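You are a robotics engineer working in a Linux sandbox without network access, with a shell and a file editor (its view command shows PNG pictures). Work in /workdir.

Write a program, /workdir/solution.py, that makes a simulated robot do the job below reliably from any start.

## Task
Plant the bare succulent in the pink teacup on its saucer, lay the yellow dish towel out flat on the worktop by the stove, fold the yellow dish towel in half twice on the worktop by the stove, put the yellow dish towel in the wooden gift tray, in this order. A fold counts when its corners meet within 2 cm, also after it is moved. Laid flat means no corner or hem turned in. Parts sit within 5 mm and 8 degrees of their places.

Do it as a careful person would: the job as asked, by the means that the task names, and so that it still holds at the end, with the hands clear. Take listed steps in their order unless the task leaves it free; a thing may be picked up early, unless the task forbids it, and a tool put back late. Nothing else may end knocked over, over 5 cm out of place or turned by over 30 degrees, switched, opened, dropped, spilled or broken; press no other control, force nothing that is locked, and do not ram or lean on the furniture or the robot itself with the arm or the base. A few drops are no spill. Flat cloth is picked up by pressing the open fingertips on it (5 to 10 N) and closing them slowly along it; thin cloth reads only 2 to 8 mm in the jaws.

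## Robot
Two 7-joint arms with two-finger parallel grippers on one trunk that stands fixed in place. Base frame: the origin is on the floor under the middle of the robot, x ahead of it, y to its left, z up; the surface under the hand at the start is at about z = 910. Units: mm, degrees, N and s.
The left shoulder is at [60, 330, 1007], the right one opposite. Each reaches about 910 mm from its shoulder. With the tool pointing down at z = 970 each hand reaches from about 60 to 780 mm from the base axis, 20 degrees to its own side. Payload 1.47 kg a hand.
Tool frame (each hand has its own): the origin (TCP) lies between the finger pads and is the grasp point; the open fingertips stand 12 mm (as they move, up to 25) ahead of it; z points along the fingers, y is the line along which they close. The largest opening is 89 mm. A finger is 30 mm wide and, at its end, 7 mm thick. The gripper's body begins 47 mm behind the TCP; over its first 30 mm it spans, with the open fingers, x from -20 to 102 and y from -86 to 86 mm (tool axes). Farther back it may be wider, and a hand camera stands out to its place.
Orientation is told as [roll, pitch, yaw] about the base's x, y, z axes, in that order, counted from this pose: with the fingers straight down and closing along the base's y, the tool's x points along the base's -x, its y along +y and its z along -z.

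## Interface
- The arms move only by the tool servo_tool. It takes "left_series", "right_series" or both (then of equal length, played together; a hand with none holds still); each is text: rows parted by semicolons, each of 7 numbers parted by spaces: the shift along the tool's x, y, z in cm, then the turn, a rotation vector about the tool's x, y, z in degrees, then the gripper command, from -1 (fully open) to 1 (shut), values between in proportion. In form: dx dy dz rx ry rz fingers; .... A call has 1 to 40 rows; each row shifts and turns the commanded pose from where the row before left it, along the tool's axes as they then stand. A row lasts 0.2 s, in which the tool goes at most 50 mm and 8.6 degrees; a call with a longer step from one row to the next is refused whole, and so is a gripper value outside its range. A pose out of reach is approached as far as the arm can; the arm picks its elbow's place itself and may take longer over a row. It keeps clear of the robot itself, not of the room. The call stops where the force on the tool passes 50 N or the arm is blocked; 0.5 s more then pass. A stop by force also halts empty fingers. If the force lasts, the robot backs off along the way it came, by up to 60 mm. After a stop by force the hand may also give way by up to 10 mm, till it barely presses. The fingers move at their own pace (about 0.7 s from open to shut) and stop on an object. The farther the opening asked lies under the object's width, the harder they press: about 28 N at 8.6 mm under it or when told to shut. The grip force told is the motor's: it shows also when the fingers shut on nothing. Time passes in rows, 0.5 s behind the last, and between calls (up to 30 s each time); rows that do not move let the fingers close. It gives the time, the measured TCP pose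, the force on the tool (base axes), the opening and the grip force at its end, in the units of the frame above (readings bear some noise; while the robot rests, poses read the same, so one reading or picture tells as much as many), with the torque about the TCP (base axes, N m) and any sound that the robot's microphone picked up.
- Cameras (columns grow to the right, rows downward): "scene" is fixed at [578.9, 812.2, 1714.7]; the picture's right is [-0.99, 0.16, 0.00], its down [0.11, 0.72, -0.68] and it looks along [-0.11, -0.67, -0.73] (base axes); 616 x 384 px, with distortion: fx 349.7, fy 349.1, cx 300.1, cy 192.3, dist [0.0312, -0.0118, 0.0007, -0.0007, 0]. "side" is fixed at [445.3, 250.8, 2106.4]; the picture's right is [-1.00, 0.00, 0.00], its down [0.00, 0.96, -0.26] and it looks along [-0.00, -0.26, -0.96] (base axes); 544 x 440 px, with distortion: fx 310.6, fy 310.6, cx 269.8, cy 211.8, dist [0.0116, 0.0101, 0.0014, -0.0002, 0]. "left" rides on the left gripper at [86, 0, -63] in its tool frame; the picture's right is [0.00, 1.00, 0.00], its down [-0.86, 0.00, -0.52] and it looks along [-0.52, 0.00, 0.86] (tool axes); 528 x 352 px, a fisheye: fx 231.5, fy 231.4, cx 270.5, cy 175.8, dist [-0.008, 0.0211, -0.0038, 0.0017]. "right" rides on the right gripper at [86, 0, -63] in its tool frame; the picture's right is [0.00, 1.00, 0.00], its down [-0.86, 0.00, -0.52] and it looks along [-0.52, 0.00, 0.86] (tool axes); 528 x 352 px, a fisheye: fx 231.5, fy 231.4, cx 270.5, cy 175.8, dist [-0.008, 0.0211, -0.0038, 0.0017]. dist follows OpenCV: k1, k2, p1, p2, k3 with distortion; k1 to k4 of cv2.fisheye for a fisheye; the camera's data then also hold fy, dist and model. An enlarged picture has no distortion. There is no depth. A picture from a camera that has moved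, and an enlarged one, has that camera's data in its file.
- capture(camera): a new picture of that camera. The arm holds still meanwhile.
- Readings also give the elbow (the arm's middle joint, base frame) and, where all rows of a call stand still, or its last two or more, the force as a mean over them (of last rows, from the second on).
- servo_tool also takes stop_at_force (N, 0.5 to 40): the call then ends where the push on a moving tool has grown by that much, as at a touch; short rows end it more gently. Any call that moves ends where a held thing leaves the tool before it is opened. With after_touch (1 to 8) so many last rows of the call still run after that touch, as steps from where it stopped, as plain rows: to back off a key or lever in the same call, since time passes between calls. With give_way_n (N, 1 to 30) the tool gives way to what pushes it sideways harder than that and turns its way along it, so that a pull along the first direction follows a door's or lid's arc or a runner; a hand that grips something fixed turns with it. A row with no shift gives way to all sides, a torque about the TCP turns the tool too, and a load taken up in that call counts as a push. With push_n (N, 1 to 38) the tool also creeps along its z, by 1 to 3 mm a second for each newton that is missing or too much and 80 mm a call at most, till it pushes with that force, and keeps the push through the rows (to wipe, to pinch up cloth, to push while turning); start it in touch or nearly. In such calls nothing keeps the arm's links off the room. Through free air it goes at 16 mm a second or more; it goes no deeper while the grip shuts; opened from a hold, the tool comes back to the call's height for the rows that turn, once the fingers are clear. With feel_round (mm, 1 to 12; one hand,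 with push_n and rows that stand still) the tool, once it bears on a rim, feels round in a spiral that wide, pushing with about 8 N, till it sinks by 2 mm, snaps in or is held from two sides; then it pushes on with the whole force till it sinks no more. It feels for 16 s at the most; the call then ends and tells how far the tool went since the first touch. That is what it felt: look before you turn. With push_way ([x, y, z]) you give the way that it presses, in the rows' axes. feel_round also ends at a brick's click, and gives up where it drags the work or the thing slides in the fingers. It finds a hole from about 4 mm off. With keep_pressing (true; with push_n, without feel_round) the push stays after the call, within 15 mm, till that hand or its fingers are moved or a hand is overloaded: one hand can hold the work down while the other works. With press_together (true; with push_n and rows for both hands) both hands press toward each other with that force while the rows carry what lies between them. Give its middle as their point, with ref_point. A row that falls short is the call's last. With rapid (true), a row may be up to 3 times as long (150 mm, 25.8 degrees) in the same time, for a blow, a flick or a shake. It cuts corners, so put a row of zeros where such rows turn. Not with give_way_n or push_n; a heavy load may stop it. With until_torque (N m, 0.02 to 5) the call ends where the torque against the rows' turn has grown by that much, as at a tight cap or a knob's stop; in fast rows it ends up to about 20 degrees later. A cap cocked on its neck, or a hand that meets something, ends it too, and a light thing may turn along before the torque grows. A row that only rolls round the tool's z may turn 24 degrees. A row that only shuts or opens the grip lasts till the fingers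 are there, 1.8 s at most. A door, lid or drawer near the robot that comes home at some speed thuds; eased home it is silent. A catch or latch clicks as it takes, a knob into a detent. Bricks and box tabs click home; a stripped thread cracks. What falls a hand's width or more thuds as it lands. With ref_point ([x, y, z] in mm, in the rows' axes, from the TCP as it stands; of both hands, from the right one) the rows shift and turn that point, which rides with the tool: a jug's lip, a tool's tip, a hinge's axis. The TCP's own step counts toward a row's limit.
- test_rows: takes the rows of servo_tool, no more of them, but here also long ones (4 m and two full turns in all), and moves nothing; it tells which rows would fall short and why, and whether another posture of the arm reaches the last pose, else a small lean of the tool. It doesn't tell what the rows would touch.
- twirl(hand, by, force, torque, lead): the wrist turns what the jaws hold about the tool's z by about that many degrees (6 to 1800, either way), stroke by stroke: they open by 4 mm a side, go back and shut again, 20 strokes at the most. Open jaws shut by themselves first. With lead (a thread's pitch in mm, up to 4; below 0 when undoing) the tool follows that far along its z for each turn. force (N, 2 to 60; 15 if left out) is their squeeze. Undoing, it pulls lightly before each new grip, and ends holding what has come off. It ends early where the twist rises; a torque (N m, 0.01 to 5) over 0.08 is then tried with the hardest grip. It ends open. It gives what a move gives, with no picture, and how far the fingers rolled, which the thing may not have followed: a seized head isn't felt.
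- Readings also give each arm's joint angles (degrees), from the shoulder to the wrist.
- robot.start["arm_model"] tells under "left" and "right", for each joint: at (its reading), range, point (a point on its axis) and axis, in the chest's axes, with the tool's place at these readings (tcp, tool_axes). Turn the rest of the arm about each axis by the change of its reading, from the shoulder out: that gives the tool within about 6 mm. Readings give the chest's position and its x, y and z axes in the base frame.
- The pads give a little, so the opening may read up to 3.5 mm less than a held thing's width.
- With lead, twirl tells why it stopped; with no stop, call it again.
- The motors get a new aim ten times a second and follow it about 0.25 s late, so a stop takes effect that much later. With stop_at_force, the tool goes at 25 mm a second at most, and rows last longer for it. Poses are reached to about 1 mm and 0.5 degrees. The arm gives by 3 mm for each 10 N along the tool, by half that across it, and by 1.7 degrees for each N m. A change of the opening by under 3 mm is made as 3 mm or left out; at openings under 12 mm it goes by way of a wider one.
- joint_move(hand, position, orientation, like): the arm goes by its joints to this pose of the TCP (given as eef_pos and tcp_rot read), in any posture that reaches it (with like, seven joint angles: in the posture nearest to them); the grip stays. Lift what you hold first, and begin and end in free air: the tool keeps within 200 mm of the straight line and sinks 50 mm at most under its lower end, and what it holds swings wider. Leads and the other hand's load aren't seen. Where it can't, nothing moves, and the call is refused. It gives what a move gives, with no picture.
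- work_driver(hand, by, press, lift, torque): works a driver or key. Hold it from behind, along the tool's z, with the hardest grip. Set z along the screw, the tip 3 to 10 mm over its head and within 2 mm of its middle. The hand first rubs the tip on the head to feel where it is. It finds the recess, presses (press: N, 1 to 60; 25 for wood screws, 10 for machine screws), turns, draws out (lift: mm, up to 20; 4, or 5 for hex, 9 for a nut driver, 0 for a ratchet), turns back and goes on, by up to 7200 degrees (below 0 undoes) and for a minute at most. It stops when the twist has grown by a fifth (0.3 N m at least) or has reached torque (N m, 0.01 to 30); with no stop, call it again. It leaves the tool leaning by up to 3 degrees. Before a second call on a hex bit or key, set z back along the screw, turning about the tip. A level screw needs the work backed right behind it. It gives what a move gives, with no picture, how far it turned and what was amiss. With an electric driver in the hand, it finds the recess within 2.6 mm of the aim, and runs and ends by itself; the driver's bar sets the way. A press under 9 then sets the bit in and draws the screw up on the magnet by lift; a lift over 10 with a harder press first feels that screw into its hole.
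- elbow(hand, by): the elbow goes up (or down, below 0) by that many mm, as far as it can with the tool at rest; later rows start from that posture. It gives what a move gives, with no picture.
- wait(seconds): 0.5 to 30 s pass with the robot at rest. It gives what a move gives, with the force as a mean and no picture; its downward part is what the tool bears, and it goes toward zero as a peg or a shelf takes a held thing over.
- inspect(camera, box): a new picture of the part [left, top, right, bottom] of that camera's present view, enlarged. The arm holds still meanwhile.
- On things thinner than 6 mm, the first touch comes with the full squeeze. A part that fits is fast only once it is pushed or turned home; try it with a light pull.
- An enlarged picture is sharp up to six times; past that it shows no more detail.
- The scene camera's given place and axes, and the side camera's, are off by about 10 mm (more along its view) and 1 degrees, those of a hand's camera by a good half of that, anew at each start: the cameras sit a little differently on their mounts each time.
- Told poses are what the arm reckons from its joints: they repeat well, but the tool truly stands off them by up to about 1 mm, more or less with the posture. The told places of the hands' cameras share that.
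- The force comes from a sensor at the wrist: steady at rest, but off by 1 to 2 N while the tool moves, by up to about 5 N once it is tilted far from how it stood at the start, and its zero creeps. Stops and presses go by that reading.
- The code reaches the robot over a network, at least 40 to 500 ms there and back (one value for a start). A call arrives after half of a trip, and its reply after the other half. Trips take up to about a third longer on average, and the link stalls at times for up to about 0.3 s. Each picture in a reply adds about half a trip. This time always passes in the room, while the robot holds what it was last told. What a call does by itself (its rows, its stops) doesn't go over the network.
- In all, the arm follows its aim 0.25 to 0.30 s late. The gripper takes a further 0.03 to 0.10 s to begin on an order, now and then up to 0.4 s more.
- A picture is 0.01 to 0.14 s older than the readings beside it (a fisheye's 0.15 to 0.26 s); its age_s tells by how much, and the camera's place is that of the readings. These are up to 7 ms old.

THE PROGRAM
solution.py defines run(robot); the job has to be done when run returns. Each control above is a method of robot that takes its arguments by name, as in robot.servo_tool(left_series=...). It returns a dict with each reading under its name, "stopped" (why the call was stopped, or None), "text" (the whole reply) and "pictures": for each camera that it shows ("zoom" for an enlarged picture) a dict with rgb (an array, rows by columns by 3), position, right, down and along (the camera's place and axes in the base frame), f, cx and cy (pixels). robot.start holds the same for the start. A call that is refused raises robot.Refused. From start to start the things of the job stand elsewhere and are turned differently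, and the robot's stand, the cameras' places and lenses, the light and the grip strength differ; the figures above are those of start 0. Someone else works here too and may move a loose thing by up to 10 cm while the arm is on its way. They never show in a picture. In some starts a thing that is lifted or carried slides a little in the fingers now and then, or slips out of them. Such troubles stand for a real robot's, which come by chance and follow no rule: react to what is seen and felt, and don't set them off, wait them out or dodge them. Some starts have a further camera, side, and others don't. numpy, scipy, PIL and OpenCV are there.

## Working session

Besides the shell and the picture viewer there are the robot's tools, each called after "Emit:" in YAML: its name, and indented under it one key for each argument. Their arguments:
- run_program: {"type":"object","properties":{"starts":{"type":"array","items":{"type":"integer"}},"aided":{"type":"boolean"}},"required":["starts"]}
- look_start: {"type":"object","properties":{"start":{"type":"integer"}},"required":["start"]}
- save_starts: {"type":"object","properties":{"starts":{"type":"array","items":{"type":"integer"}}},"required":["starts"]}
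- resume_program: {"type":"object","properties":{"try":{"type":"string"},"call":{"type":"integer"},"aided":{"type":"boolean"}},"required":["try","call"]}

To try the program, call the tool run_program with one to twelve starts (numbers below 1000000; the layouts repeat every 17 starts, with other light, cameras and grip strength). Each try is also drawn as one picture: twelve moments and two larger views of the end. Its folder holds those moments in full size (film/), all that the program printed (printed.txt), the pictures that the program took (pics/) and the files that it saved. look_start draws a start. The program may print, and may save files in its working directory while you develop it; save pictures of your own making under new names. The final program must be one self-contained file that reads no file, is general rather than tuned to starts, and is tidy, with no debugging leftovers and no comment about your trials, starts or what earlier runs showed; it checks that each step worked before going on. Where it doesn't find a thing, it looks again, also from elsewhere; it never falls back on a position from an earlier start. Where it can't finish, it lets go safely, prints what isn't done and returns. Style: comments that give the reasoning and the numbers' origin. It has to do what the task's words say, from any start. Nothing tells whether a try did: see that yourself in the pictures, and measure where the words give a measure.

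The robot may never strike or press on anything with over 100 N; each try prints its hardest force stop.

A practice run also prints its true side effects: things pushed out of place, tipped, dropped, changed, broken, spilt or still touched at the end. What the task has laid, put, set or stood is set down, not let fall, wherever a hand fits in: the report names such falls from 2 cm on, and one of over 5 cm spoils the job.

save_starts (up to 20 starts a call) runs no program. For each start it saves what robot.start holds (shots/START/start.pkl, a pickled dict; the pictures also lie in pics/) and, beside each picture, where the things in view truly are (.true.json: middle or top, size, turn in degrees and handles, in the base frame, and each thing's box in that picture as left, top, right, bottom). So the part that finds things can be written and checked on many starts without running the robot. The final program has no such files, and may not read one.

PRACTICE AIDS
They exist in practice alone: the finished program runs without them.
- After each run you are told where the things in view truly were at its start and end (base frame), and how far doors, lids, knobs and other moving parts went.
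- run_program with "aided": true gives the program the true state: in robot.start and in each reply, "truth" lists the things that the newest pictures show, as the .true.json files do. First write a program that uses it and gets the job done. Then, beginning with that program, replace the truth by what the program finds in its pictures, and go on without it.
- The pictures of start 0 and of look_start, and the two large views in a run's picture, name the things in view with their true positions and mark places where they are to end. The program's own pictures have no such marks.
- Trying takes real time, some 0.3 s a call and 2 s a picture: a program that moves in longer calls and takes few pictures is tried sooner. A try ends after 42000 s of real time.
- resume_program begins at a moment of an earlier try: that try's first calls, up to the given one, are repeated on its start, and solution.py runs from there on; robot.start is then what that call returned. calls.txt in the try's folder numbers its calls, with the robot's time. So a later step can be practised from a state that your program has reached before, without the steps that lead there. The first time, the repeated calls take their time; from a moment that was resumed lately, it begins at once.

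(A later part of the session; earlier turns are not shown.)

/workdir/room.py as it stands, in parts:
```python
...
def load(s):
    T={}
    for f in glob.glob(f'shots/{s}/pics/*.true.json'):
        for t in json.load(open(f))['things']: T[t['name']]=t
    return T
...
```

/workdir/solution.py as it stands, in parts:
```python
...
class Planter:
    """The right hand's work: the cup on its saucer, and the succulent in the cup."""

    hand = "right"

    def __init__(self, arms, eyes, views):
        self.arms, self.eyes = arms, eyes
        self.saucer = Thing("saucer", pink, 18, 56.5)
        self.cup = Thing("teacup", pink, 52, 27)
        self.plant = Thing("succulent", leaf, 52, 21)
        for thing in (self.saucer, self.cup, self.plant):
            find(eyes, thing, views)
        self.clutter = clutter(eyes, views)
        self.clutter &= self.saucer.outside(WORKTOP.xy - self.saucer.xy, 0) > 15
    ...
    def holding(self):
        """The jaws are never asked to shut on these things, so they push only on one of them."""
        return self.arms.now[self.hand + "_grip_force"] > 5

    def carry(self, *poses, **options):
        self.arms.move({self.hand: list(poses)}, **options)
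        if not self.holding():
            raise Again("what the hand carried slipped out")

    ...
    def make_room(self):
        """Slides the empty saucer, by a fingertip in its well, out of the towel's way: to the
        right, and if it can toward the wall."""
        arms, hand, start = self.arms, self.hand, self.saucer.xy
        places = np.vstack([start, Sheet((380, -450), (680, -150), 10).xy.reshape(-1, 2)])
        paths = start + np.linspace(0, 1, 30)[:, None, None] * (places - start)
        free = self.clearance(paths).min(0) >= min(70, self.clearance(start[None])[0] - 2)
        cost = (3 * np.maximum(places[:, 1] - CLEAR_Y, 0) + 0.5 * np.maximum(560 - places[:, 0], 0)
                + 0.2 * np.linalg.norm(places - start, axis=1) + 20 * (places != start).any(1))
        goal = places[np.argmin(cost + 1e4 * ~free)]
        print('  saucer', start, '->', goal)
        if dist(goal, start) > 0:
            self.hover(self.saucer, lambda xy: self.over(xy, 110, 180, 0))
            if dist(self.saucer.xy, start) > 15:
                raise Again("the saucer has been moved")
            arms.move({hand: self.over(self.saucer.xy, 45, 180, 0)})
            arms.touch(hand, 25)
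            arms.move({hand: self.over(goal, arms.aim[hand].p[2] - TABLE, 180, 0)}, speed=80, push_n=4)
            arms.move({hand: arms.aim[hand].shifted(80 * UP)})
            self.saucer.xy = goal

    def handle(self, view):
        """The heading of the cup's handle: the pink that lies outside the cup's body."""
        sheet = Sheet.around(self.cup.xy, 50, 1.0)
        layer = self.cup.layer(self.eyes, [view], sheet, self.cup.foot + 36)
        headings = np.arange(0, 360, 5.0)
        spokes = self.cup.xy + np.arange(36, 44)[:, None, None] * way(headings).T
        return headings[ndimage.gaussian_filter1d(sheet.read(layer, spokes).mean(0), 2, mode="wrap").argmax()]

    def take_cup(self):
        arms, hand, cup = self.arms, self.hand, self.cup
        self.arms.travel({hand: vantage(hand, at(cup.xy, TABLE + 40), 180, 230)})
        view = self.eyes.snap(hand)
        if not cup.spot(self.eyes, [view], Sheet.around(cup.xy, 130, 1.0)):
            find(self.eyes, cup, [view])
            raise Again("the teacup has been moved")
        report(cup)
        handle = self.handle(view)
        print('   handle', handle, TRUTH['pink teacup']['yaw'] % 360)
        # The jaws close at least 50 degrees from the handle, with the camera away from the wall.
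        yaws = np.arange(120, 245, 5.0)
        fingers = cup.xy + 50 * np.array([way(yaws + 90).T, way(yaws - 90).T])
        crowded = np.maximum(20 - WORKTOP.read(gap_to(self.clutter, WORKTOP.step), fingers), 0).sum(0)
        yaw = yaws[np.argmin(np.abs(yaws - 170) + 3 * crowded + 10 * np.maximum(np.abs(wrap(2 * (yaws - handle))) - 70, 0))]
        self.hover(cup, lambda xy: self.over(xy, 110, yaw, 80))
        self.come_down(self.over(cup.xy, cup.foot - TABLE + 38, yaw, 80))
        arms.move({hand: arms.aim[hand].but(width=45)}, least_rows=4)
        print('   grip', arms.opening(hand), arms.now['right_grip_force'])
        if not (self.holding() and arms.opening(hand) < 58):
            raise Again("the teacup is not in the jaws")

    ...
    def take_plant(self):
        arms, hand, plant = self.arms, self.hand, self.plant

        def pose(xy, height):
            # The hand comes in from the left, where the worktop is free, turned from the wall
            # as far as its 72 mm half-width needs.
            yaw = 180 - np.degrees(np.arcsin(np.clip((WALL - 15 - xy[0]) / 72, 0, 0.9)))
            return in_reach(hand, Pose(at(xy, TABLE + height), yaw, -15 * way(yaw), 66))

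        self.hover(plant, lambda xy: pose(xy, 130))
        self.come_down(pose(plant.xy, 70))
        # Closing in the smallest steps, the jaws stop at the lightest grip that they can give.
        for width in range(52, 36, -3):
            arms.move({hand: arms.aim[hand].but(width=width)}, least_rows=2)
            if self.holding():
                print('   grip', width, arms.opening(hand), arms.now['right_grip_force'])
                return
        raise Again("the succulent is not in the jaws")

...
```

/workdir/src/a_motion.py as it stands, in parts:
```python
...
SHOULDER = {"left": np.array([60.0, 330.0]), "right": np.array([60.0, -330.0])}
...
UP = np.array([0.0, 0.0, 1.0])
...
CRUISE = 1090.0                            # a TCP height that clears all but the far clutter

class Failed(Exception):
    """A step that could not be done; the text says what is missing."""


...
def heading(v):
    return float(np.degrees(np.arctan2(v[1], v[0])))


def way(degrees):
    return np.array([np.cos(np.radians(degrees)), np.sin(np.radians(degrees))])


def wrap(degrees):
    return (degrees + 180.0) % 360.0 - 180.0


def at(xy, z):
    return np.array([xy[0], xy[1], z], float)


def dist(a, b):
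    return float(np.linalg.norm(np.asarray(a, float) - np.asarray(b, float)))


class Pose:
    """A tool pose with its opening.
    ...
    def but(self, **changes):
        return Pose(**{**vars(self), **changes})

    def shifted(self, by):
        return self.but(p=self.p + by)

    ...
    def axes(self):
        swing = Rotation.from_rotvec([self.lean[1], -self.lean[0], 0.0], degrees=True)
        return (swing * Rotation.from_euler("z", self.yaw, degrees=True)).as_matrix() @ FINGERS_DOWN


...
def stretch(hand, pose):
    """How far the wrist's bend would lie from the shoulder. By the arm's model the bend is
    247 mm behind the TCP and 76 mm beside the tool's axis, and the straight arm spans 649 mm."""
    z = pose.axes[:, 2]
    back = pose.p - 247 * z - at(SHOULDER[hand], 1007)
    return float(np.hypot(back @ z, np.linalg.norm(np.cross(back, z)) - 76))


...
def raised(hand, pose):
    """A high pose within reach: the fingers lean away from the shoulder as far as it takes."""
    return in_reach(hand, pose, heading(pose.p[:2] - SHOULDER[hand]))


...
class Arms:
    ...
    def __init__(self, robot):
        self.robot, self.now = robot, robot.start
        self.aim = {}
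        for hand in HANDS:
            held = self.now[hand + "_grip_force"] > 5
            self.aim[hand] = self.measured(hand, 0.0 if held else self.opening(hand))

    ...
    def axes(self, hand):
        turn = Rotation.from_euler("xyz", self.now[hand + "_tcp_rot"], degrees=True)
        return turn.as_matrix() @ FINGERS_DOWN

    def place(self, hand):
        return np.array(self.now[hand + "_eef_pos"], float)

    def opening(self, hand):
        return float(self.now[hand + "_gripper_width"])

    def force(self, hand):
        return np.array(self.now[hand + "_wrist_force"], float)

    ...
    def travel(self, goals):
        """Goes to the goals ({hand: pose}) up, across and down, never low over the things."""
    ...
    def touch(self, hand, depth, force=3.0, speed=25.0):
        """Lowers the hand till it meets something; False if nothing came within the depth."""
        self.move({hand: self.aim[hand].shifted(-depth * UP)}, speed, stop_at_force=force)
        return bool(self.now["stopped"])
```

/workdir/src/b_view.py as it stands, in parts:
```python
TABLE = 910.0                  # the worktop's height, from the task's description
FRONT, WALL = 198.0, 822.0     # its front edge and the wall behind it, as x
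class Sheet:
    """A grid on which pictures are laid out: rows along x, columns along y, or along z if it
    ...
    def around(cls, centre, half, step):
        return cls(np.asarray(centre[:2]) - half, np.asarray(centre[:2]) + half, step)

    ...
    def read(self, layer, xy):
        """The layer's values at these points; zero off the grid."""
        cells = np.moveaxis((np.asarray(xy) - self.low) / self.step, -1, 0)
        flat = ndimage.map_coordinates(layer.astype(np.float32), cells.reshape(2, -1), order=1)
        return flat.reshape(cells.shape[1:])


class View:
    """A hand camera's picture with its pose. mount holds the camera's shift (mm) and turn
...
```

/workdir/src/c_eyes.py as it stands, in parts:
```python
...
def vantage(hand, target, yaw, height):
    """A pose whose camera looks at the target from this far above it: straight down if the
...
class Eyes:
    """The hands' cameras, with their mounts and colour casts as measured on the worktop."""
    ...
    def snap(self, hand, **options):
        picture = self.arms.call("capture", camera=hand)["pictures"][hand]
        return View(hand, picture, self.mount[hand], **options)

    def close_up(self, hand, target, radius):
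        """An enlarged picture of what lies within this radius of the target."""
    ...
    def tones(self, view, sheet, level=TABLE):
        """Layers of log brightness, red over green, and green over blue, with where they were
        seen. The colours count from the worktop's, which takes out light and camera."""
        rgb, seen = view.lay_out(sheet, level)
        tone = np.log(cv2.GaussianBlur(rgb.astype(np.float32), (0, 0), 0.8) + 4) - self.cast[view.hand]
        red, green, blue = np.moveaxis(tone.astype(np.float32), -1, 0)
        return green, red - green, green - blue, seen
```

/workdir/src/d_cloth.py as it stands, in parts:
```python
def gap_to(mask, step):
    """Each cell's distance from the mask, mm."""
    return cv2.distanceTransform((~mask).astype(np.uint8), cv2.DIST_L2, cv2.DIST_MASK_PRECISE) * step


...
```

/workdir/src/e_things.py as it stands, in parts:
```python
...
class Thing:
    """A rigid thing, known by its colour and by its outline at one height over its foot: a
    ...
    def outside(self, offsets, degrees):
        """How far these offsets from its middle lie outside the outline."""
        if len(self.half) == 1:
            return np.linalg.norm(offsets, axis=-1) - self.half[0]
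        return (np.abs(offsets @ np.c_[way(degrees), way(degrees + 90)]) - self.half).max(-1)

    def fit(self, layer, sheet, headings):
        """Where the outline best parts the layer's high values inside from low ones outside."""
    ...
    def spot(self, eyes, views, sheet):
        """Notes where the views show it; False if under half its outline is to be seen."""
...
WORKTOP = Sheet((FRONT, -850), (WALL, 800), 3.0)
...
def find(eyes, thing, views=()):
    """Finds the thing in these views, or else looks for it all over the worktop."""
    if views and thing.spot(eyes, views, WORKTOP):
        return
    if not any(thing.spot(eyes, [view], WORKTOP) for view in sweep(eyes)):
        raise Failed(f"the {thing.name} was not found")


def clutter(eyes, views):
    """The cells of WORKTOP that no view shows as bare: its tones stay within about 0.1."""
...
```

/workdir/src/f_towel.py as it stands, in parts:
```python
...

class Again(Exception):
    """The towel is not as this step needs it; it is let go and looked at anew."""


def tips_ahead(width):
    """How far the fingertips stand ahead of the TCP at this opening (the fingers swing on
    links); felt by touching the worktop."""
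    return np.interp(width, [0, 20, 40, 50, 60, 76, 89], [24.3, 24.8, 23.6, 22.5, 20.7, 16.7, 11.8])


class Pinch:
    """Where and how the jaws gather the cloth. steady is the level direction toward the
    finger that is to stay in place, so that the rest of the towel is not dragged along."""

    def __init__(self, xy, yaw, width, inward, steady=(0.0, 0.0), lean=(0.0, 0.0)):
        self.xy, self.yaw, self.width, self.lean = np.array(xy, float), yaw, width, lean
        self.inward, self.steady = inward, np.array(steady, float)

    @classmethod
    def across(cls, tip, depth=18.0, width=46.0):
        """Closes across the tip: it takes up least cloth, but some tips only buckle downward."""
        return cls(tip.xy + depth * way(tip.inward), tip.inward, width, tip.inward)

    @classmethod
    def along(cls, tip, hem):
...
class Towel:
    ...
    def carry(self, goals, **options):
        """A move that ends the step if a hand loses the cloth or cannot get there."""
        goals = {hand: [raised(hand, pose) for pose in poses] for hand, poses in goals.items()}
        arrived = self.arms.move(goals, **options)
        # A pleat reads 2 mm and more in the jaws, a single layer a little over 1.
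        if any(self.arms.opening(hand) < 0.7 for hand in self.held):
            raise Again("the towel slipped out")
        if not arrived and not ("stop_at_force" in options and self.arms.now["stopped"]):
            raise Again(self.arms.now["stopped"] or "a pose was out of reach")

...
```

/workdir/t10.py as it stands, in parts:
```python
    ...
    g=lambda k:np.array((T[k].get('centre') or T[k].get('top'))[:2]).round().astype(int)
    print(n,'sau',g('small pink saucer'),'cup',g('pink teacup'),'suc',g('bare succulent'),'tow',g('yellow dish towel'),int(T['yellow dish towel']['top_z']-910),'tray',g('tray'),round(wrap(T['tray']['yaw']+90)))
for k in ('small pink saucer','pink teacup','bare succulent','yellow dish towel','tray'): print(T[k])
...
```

View /workdir/v/m.png

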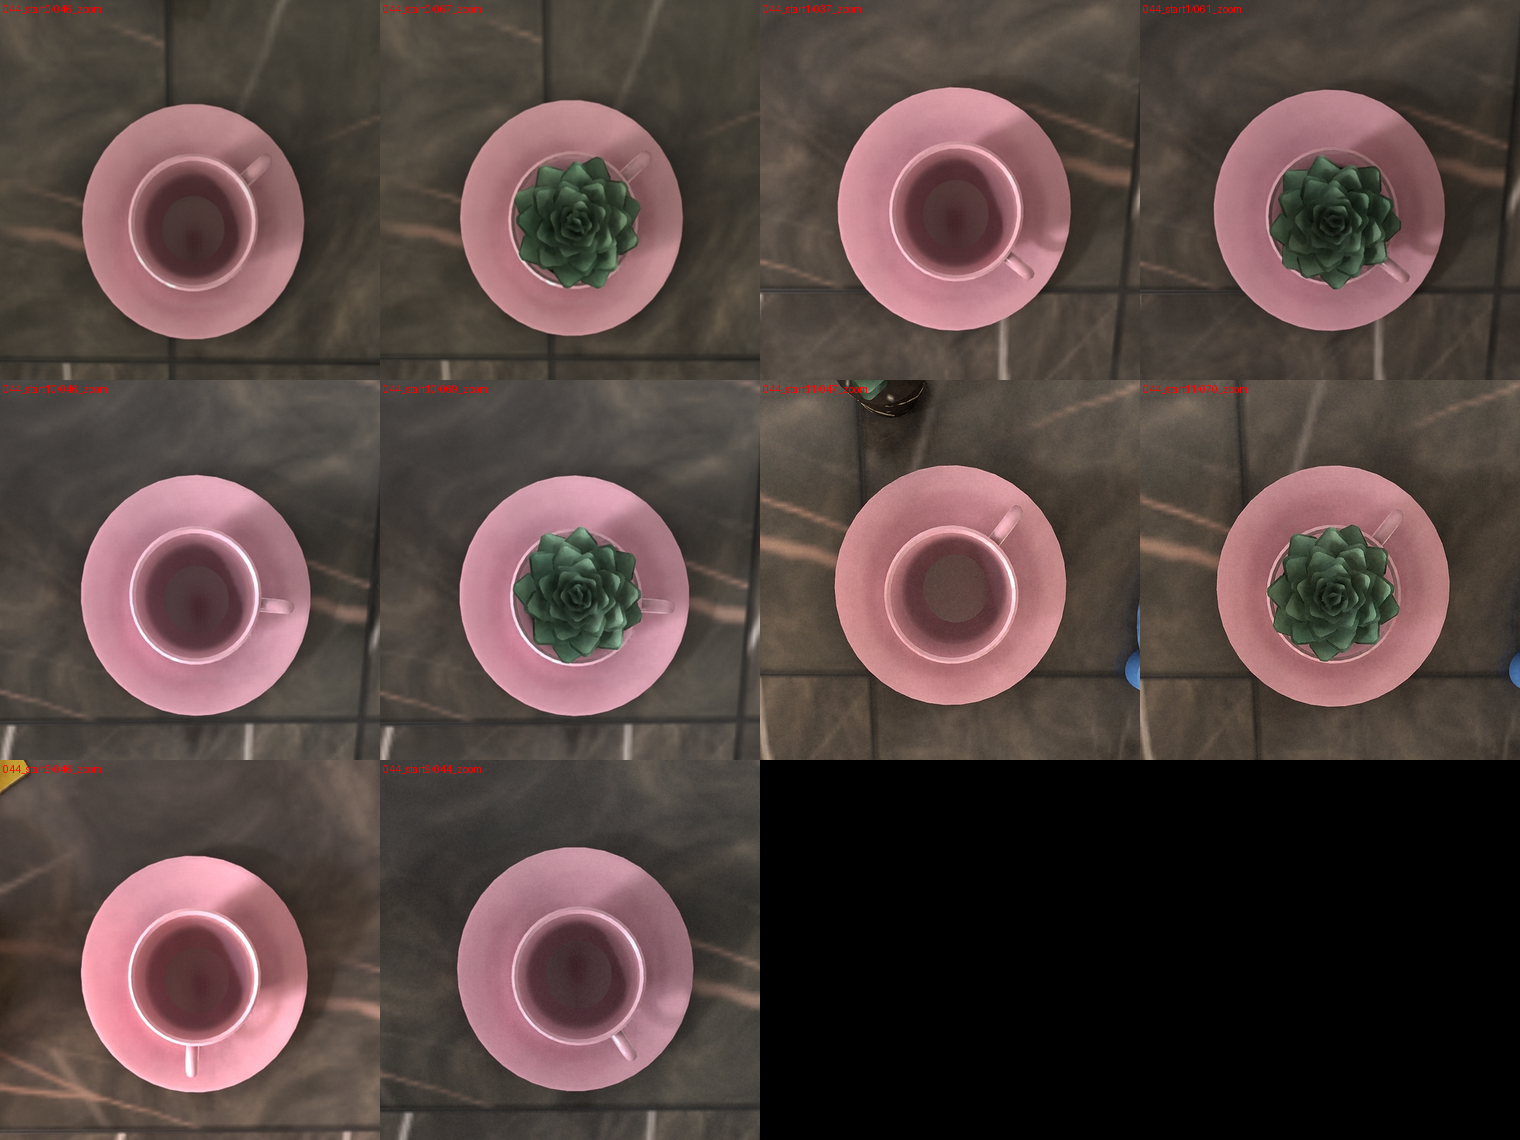

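View /workdir/start0/pics/000_scene.png

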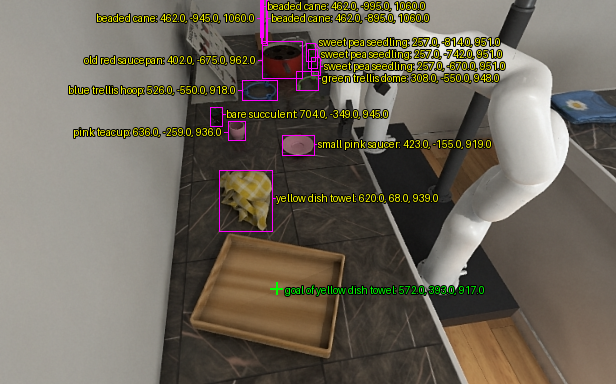

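```bash
cd /workdir; cp src/h_plant.py v/h_plant_old.py; cp src/g_fold.py v/g_fold_045.py; cp src/f_towel.py v/f_towel_045.py
cat > src/h_plant.py <<'EOF'


WELL = 5.0       # the height of the saucer's well, on which the cup stands
BEDDED = 17.0    # the height of the succulent's foot when it sits in the cup on the saucer
CLEAR_Y = -290   # from here on to the right the saucer is out of the towel's way


class Planter:
    """The right hand's work: the cup on its saucer, and the succulent in the cup.

    A grip is a pair of angles: the yaw counted from the way the arm points, which keeps the
    wrist alike from place to place, and the lean toward that yaw.
    """

    hand = "right"

    def __init__(self, arms, eyes, views):
        self.arms, self.eyes = arms, eyes
        self.saucer = Thing("saucer", pink, 18, 56.5)
        self.cup = Thing("teacup", pink, 52, 27)
        self.plant = Thing("succulent", leaf, 52, 21)
        others = clutter(eyes, views)
        for thing in (self.saucer, self.cup, self.plant):
            find(eyes, thing, views)
            others &= thing.outside(WORKTOP.xy - thing.xy, 0) > 22
        self.room = gap_to(others, WORKTOP.step)
        self.cup_grip = (180, 0)

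    def pose(self, xy, height, grip, width):
        yaw = heading(xy - SHOULDER[self.hand]) + grip[0]
        return Pose(at(xy, TABLE + height), yaw, grip[1] * way(yaw), width)

    def clearance(self, xy, moved):
        """The free radius round these places; the thing that is to be moved does not count."""
        free = WORKTOP.read(self.room, xy)
        for thing, radius in ((self.cup, 45), (self.plant, 26)):  # with handle and leaf tips
            if thing is not moved and thing.foot == TABLE:
                free = np.minimum(free, np.linalg.norm(xy - thing.xy, axis=-1) - radius)
        return free

    def choose_grip(self, thing, goal, height, width, awkward=lambda yaw: 0.0):
        """The grip that keeps the hand clearest of the wall and of other things, both at the
        thing and at its goal, and within reach over both."""
        finger, link = width / 2 + 10, width / 2 + 42
        hull = np.array([(x, side * y, z) for side in (1, -1) for x, y, z in (
            (-15, finger, 0), (15, finger, 0), (-20, link, -50), (20, link, -50), (60, 30, -55),
            (102, 25, -55), (-40, 40, -150), (40, 40, -150))])

        def cost(grip):
            poses = [self.pose(xy, height, grip, width) for xy in (thing.xy, goal)]
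            points = np.vstack([pose.p + hull @ pose.axes.T for pose in poses])[:, :2]
            hard = (np.maximum(points[:, 0] - (WALL - 15), 0).sum()
                    + sum(max(stretch(self.hand, pose.shifted(85 * UP)) - 628, 0) for pose in poses))
            soft = np.maximum(25 - self.clearance(points, thing), 0).sum() + awkward(poses[0].yaw)
            return 30 * hard + soft + 0.7 * abs(grip[1]) + 0.05 * abs(grip[0] - 180)

        # A lean beyond 15 degrees toward the yaw would bring the camera down on the things.
        return min(((turn, lean) for turn in range(15, 346, 10) for lean in range(-30, 16, 5)), key=cost)

    def hover(self, thing, pose):
        """Goes level over the thing (pose gives the hand's pose for its place) and looks at it
        from there, till it is where the hand went: someone may have moved it meanwhile."""
        for _ in range(4):
            guess = thing.xy
            self.move(pose(guess), speed=150)
            view = self.eyes.snap(self.hand, lowest=0.5)  # the thing shows between the fingers
            if not thing.spot(self.eyes, [view], Sheet.around(guess, 170, 1.0)):
                break
            if dist(thing.xy, guess) < 8:
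                return
        raise Again(f"the {thing.name} is not where it was")

    def holding(self):
        """The jaws are never asked to shut on these things, so they push only on one of them."""
        return self.arms.now[self.hand + "_grip_force"] > 5 and self.arms.aim[self.hand].width > 0

    def move(self, *poses, **options):
        held = self.holding()
        arrived = self.arms.move({self.hand: list(poses)}, **options)
        if held and not self.holding():
            raise Again("what the hand carried slipped out")
        if not arrived:
            raise Again(self.arms.now["stopped"] or "a pose was out of reach")

    def let_go(self):
        """Sets down what the hand holds, opens just clear of it and rises."""
        arms, hand = self.arms, self.hand
        if self.holding() and arms.force(hand)[2] < 0.5:
            arms.touch(hand, arms.place(hand)[2] - TABLE - 30, 2.0)
        pose = arms.aim[hand].but(width=max(arms.opening(hand) + 16 * self.holding(), arms.aim[hand].width))
        arms.move({hand: [pose] * 3 + [raised(hand, pose.but(p=at(pose.p, CRUISE)))]}, speed=120)

    def look_at(self, thing, height=240):
        """Finds the thing anew from straight above; gives the close view of it."""
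        for _ in range(3):
            guess, target = thing.xy, at(thing.xy, TABLE + 40)
            self.arms.travel({self.hand: vantage(self.hand, target, 180, height)})
            view = self.eyes.close_up(self.hand, target, 110)
            if not thing.spot(self.eyes, [view], Sheet.around(guess, 130, 1.0)):
                self.arms.travel({self.hand: vantage(self.hand, target, 180, 400)})
                find(self.eyes, thing, [self.eyes.snap(self.hand)])
            elif dist(thing.xy, guess) < 25:
                return view
        raise Again(f"the {thing.name} could not be seen clearly")

    def make_room(self):
        """Slides the empty saucer, by a fingertip in its well, out of the towel's way: to the
        right, and if it can toward the wall."""
        arms, hand, saucer = self.arms, self.hand, self.saucer
        self.look_at(saucer)
        start = saucer.xy
        places = np.vstack([start, Sheet((380, -450), (680, -150), 10).xy.reshape(-1, 2)])
        paths = start + np.linspace(0, 1, 30)[:, None, None] * (places - start)
        needed = min(70, self.clearance(start[None], saucer)[0] - 2)
        cost = (3 * np.maximum(places[:, 1] - CLEAR_Y, 0) + 0.5 * np.maximum(560 - places[:, 0], 0)
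                + 0.2 * np.linalg.norm(places - start, axis=1) + 20 * (places != start).any(1))
        goal = places[np.argmin(cost + 1e4 * (self.clearance(paths, saucer).min(0) < needed))]
        if dist(goal, start) == 0:
            return
        grip = self.choose_grip(saucer, goal, 30, 0)
        arms.travel({hand: self.pose(start, 110, grip, 0)})
        self.hover(saucer, lambda xy: self.pose(xy, 110, grip, 0))
        if dist(saucer.xy, start) > 15:
            raise Again("the saucer has been moved")
        self.move(self.pose(saucer.xy, 45, grip, 0))
        arms.touch(hand, 25)
        arms.move({hand: self.pose(goal, arms.aim[hand].p[2] - TABLE, grip, 0)}, speed=80, push_n=4)
        arms.move({hand: arms.aim[hand].shifted(80 * UP)})
        saucer.xy = goal

    def handle(self, view):
        """The heading of the cup's handle: the pink that lies outside the cup's body."""
        sheet = Sheet.around(self.cup.xy, 50, 1.0)
        layer = self.cup.layer(self.eyes, [view], sheet, TABLE + 36)
        headings = np.arange(0, 360, 5.0)
        spokes = self.cup.xy + np.arange(36, 44)[:, None, None] * way(headings).T
        return headings[ndimage.gaussian_filter1d(sheet.read(layer, spokes).mean(0), 2, mode="wrap").argmax()]

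    def reach(self, thing, grip, height, width):
        """Brings the open jaws down round the thing, with a stop at the first touch."""
        pose = lambda xy, over: self.pose(xy, thing.foot - TABLE + height + over, grip, width)
        self.arms.travel({self.hand: pose(thing.xy, 65)})
        if thing.foot == TABLE:  # on the saucer it has just been seen from above
            self.hover(thing, lambda xy: pose(xy, 65))
        self.move(pose(thing.xy, 65), pose(thing.xy, 50))
        self.move(pose(thing.xy, 0), stop_at_force=2.5)

    def bring(self, thing, grip, clear, seat, play):
        """Carries the held thing over the saucer, its foot at the height clear, and lowers it.
        If it lands more than play above its seat it is on an edge, and is tried a little aside."""
        arms, hand, saucer = self.arms, self.hand, self.saucer
        held = arms.aim[hand]
        above = held.p[2] - thing.foot
        level = lambda xy, foot: self.pose(xy, above + foot, grip, held.width)
        self.move(level(thing.xy, 80), speed=120)
        self.hover(saucer, lambda xy: level(xy, 80))
        self.hover(saucer, lambda xy: level(xy, clear))
        landings = []
        for offset in [np.zeros(2)] + [(2 + play) * way(degrees) for degrees in (0, 180, 60, 240, 120, 300)] + [None]:
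            xy = min(landings, key=lambda landing: landing[0])[1] if offset is None else saucer.xy + offset
            self.move(level(arms.place(hand)[:2], clear), level(xy, clear), speed=100)
            arms.touch(hand, clear, 2.0, 20)
            foot = arms.place(hand)[2] - TABLE - above
            landings.append((round(foot / play), xy))
            if foot < seat + play:
                break
        self.let_go()

    def cup_seated(self):
        """Whether the cup's dark mouth, 24 mm in radius, shows over the saucer's middle."""
        view, cup = self.look_at(self.saucer), self.cup
        sheet = Sheet.around(self.saucer.xy, 60, 0.5)
        light = self.eyes.tones(view, sheet, TABLE + WELL + cup.height)[0]
        contrast, xy, _ = Thing("mouth", None, cup.height, 24).fit(np.median(light) - light, sheet, [0])
        cup.foot = TABLE
        if contrast > 0.06 and dist(xy, self.saucer.xy) < 25:
            cup.xy, cup.foot = xy, TABLE + WELL
        return dist(cup.xy, self.saucer.xy) < 3 and cup.foot > TABLE

    def put_cup(self):
        arms, hand, cup = self.arms, self.hand, self.cup
        if cup.foot == TABLE:
            handle = self.handle(self.look_at(cup))
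            # The fingers pass the handle if they close at least 55 degrees from it.
            self.cup_grip = self.choose_grip(cup, self.saucer.xy, 38, 80,
                                             lambda yaw: 10 * max(abs(wrap(2 * (yaw - handle))) - 70, 0))
        self.reach(cup, self.cup_grip, 38, 80)
        arms.move({hand: arms.aim[hand].but(width=45)}, least_rows=4)
        if not (self.holding() and arms.opening(hand) < 58):
            raise Again("the teacup is not in the jaws")
        self.bring(cup, self.cup_grip, 22, WELL, 1.5)

    def planted(self):
        """Whether the rosette shows over the saucer's middle."""
        view, plant = self.look_at(self.saucer), self.plant
        last, plant.foot = plant.xy, TABLE + BEDDED
        if not (plant.spot(self.eyes, [view], Sheet.around(self.saucer.xy, 60, 1.0))
                and dist(plant.xy, self.saucer.xy) < 20):
            plant.xy, plant.foot = last, TABLE
        return dist(plant.xy, self.saucer.xy) < 4.5 and plant.foot > TABLE

    def put_plant(self):
        arms, hand, plant = self.arms, self.hand, self.plant
        if plant.foot == TABLE:
            self.look_at(plant)
        grip = self.choose_grip(plant, self.saucer.xy, 70, 66)
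        self.reach(plant, grip, 70, 66)
        # Closing in the smallest steps, the jaws stop at the lightest grip that they can give.
        for width in range(52, 36, -3):
            arms.move({hand: arms.aim[hand].but(width=width)}, least_rows=2)
            if self.holding():
                return self.bring(plant, grip, 66, BEDDED, 5.0)
        raise Again("the succulent is not in the jaws")

    def run(self):
        persist(self.make_room, self.let_go)
        persist(self.put_cup, self.let_go, self.cup_seated)
        persist(self.put_plant, self.let_go, self.planted)
EOF
python3 - <<'EOF'
import re
s=open('/workdir/src/a_motion.py').read()
s=s.replace('''class Failed(Exception):
    """A step that could not be done; the text says what is missing."""
''','''class Again(Exception):
    """Things are not as a step needs them; the hands let go and the step begins anew."""


class Failed(Exception):
    """A step that could not be done; the text says why."""


def persist(step, let_go, done=None, tries=6):
    """Does the step till it runs through or, if it has a test, till that passes."""
    trouble = "it did not come out right"
    for left in range(tries, -1, -1):
        try:
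            if done and done():
                return
            if left:
                step()
                if not done:
                    return
        except Again as error:
            trouble = str(error)
            let_go()
    raise Failed(trouble)
''')
open('/workdir/src/a_motion.py','w').write(s)
s=open('/workdir/src/f_towel.py').read()
s=s.replace('''class Again(Exception):
    """The towel is not as this step needs it; it is let go and looked at anew."""


''','')
open('/workdir/src/f_towel.py','w').write(s)
EOF
cat > t11.py <<'EOF'
from lib import *
for d in sorted(glob.glob('runs/044_*')):
    LOG,mount,cast=pickle.load(open(d+'/log.pkl','rb')); e=Eyes(None); e.mount,e.cast=mount,cast
    for n,h,pic,T,w in LOG:
        if pic.get('model')=='fisheye' or h!='right': continue
        v=View(h,pic,mount[h]); s=np.array(T['small pink saucer']['centre'][:2]); c=np.array(T['pink teacup']['centre'][:2])-9*way(T['pink teacup']['yaw'])
        sau=Thing("saucer", pink, 18, 56.5); sau.spot(e,[v],Sheet.around(s,130,1.))
        sheet=Sheet.around(sau.xy,60,.5); light=e.tones(v,sheet,TABLE+57)[0]
        r=Thing('m',None,52,24).fit(np.median(light)-light,sheet,[0])
        pl=Thing("succulent", leaf, 52, 21); pl.foot=TABLE+17; pl.spot(e,[v],Sheet.around(sau.xy,60,1.))
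        print(d[-7:],n,'sau',round(sau.score,2),sau.xy-s,'mouth',round(r[0],3),r[1]-sau.xy,'true',c-s,T['pink teacup']['tilt'],'plant',round(pl.score,2),None if pl.xy is None else pl.xy-sau.xy,np.array(T['bare succulent']['centre'][:2])-s,T['bare succulent']['tilt'])
EOF
python3 t11.py
```

```text
_start0 36 sau 0.88 [-2.  0.] mouth 0.216 [0.5 0.5] true [ 1.1  -0.21] 0 plant 0.0 None [144.   6.] 0
_start0 53 sau 0.88 [-2.  0.] mouth 0.129 [0.  0.5] true [ 0.1  -0.21] 0 plant 0.76 [-1. -3.] [-1. -2.] 0
_start1 30 sau 0.85 [-1. -2.] mouth 0.215 [ 1.  -0.5] true [ 1.54 -0.91] 0 plant 0.0 None [ 206. -166.] 0
_start1 49 sau 0.85 [-1. -2.] mouth 0.139 [-1.  0.] true [-0.46 -1.91] 0 plant 0.74 [-2. -2.] [-2. -3.] 0
start10 36 sau 0.9 [-1. -1.] mouth 0.24 [2. 0.] true [ 1.78 -0.03] 0 plant 0.0 None [  -1. -113.] 0
start10 54 sau 0.89 [ 0. -2.] mouth 0.142 [0.  0.5] true [ 0.63 -1.02] 0 plant 0.76 [ 1. -2.] [ 2. -2.] 0
start11 37 sau 0.85 [ 1. -3.] mouth 0.238 [-1.  0.] true [ 0.91 -1.46] 6 plant 0.0 None [95. 29.] 0
start11 55 sau 0.84 [ 0. -3.] mouth 0.092 [2. 1.] true [0.01 0.66] 0 plant 0.72 [2. 0.] [2. 1.] 0
_start6 36 sau 0.81 [ 1. -1.] mouth 0.281 [0. 0.] true [ 1.99 -1.47] 0 plant 0.0 None [ 195. -131.] 0
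_start9 36 sau 0.84 [ 0. -3.] mouth 0.23 [ 0.5 -1. ] true [ 1.37 -1.84] 0 plant 0.0 None [ 135. -213.] 0
```

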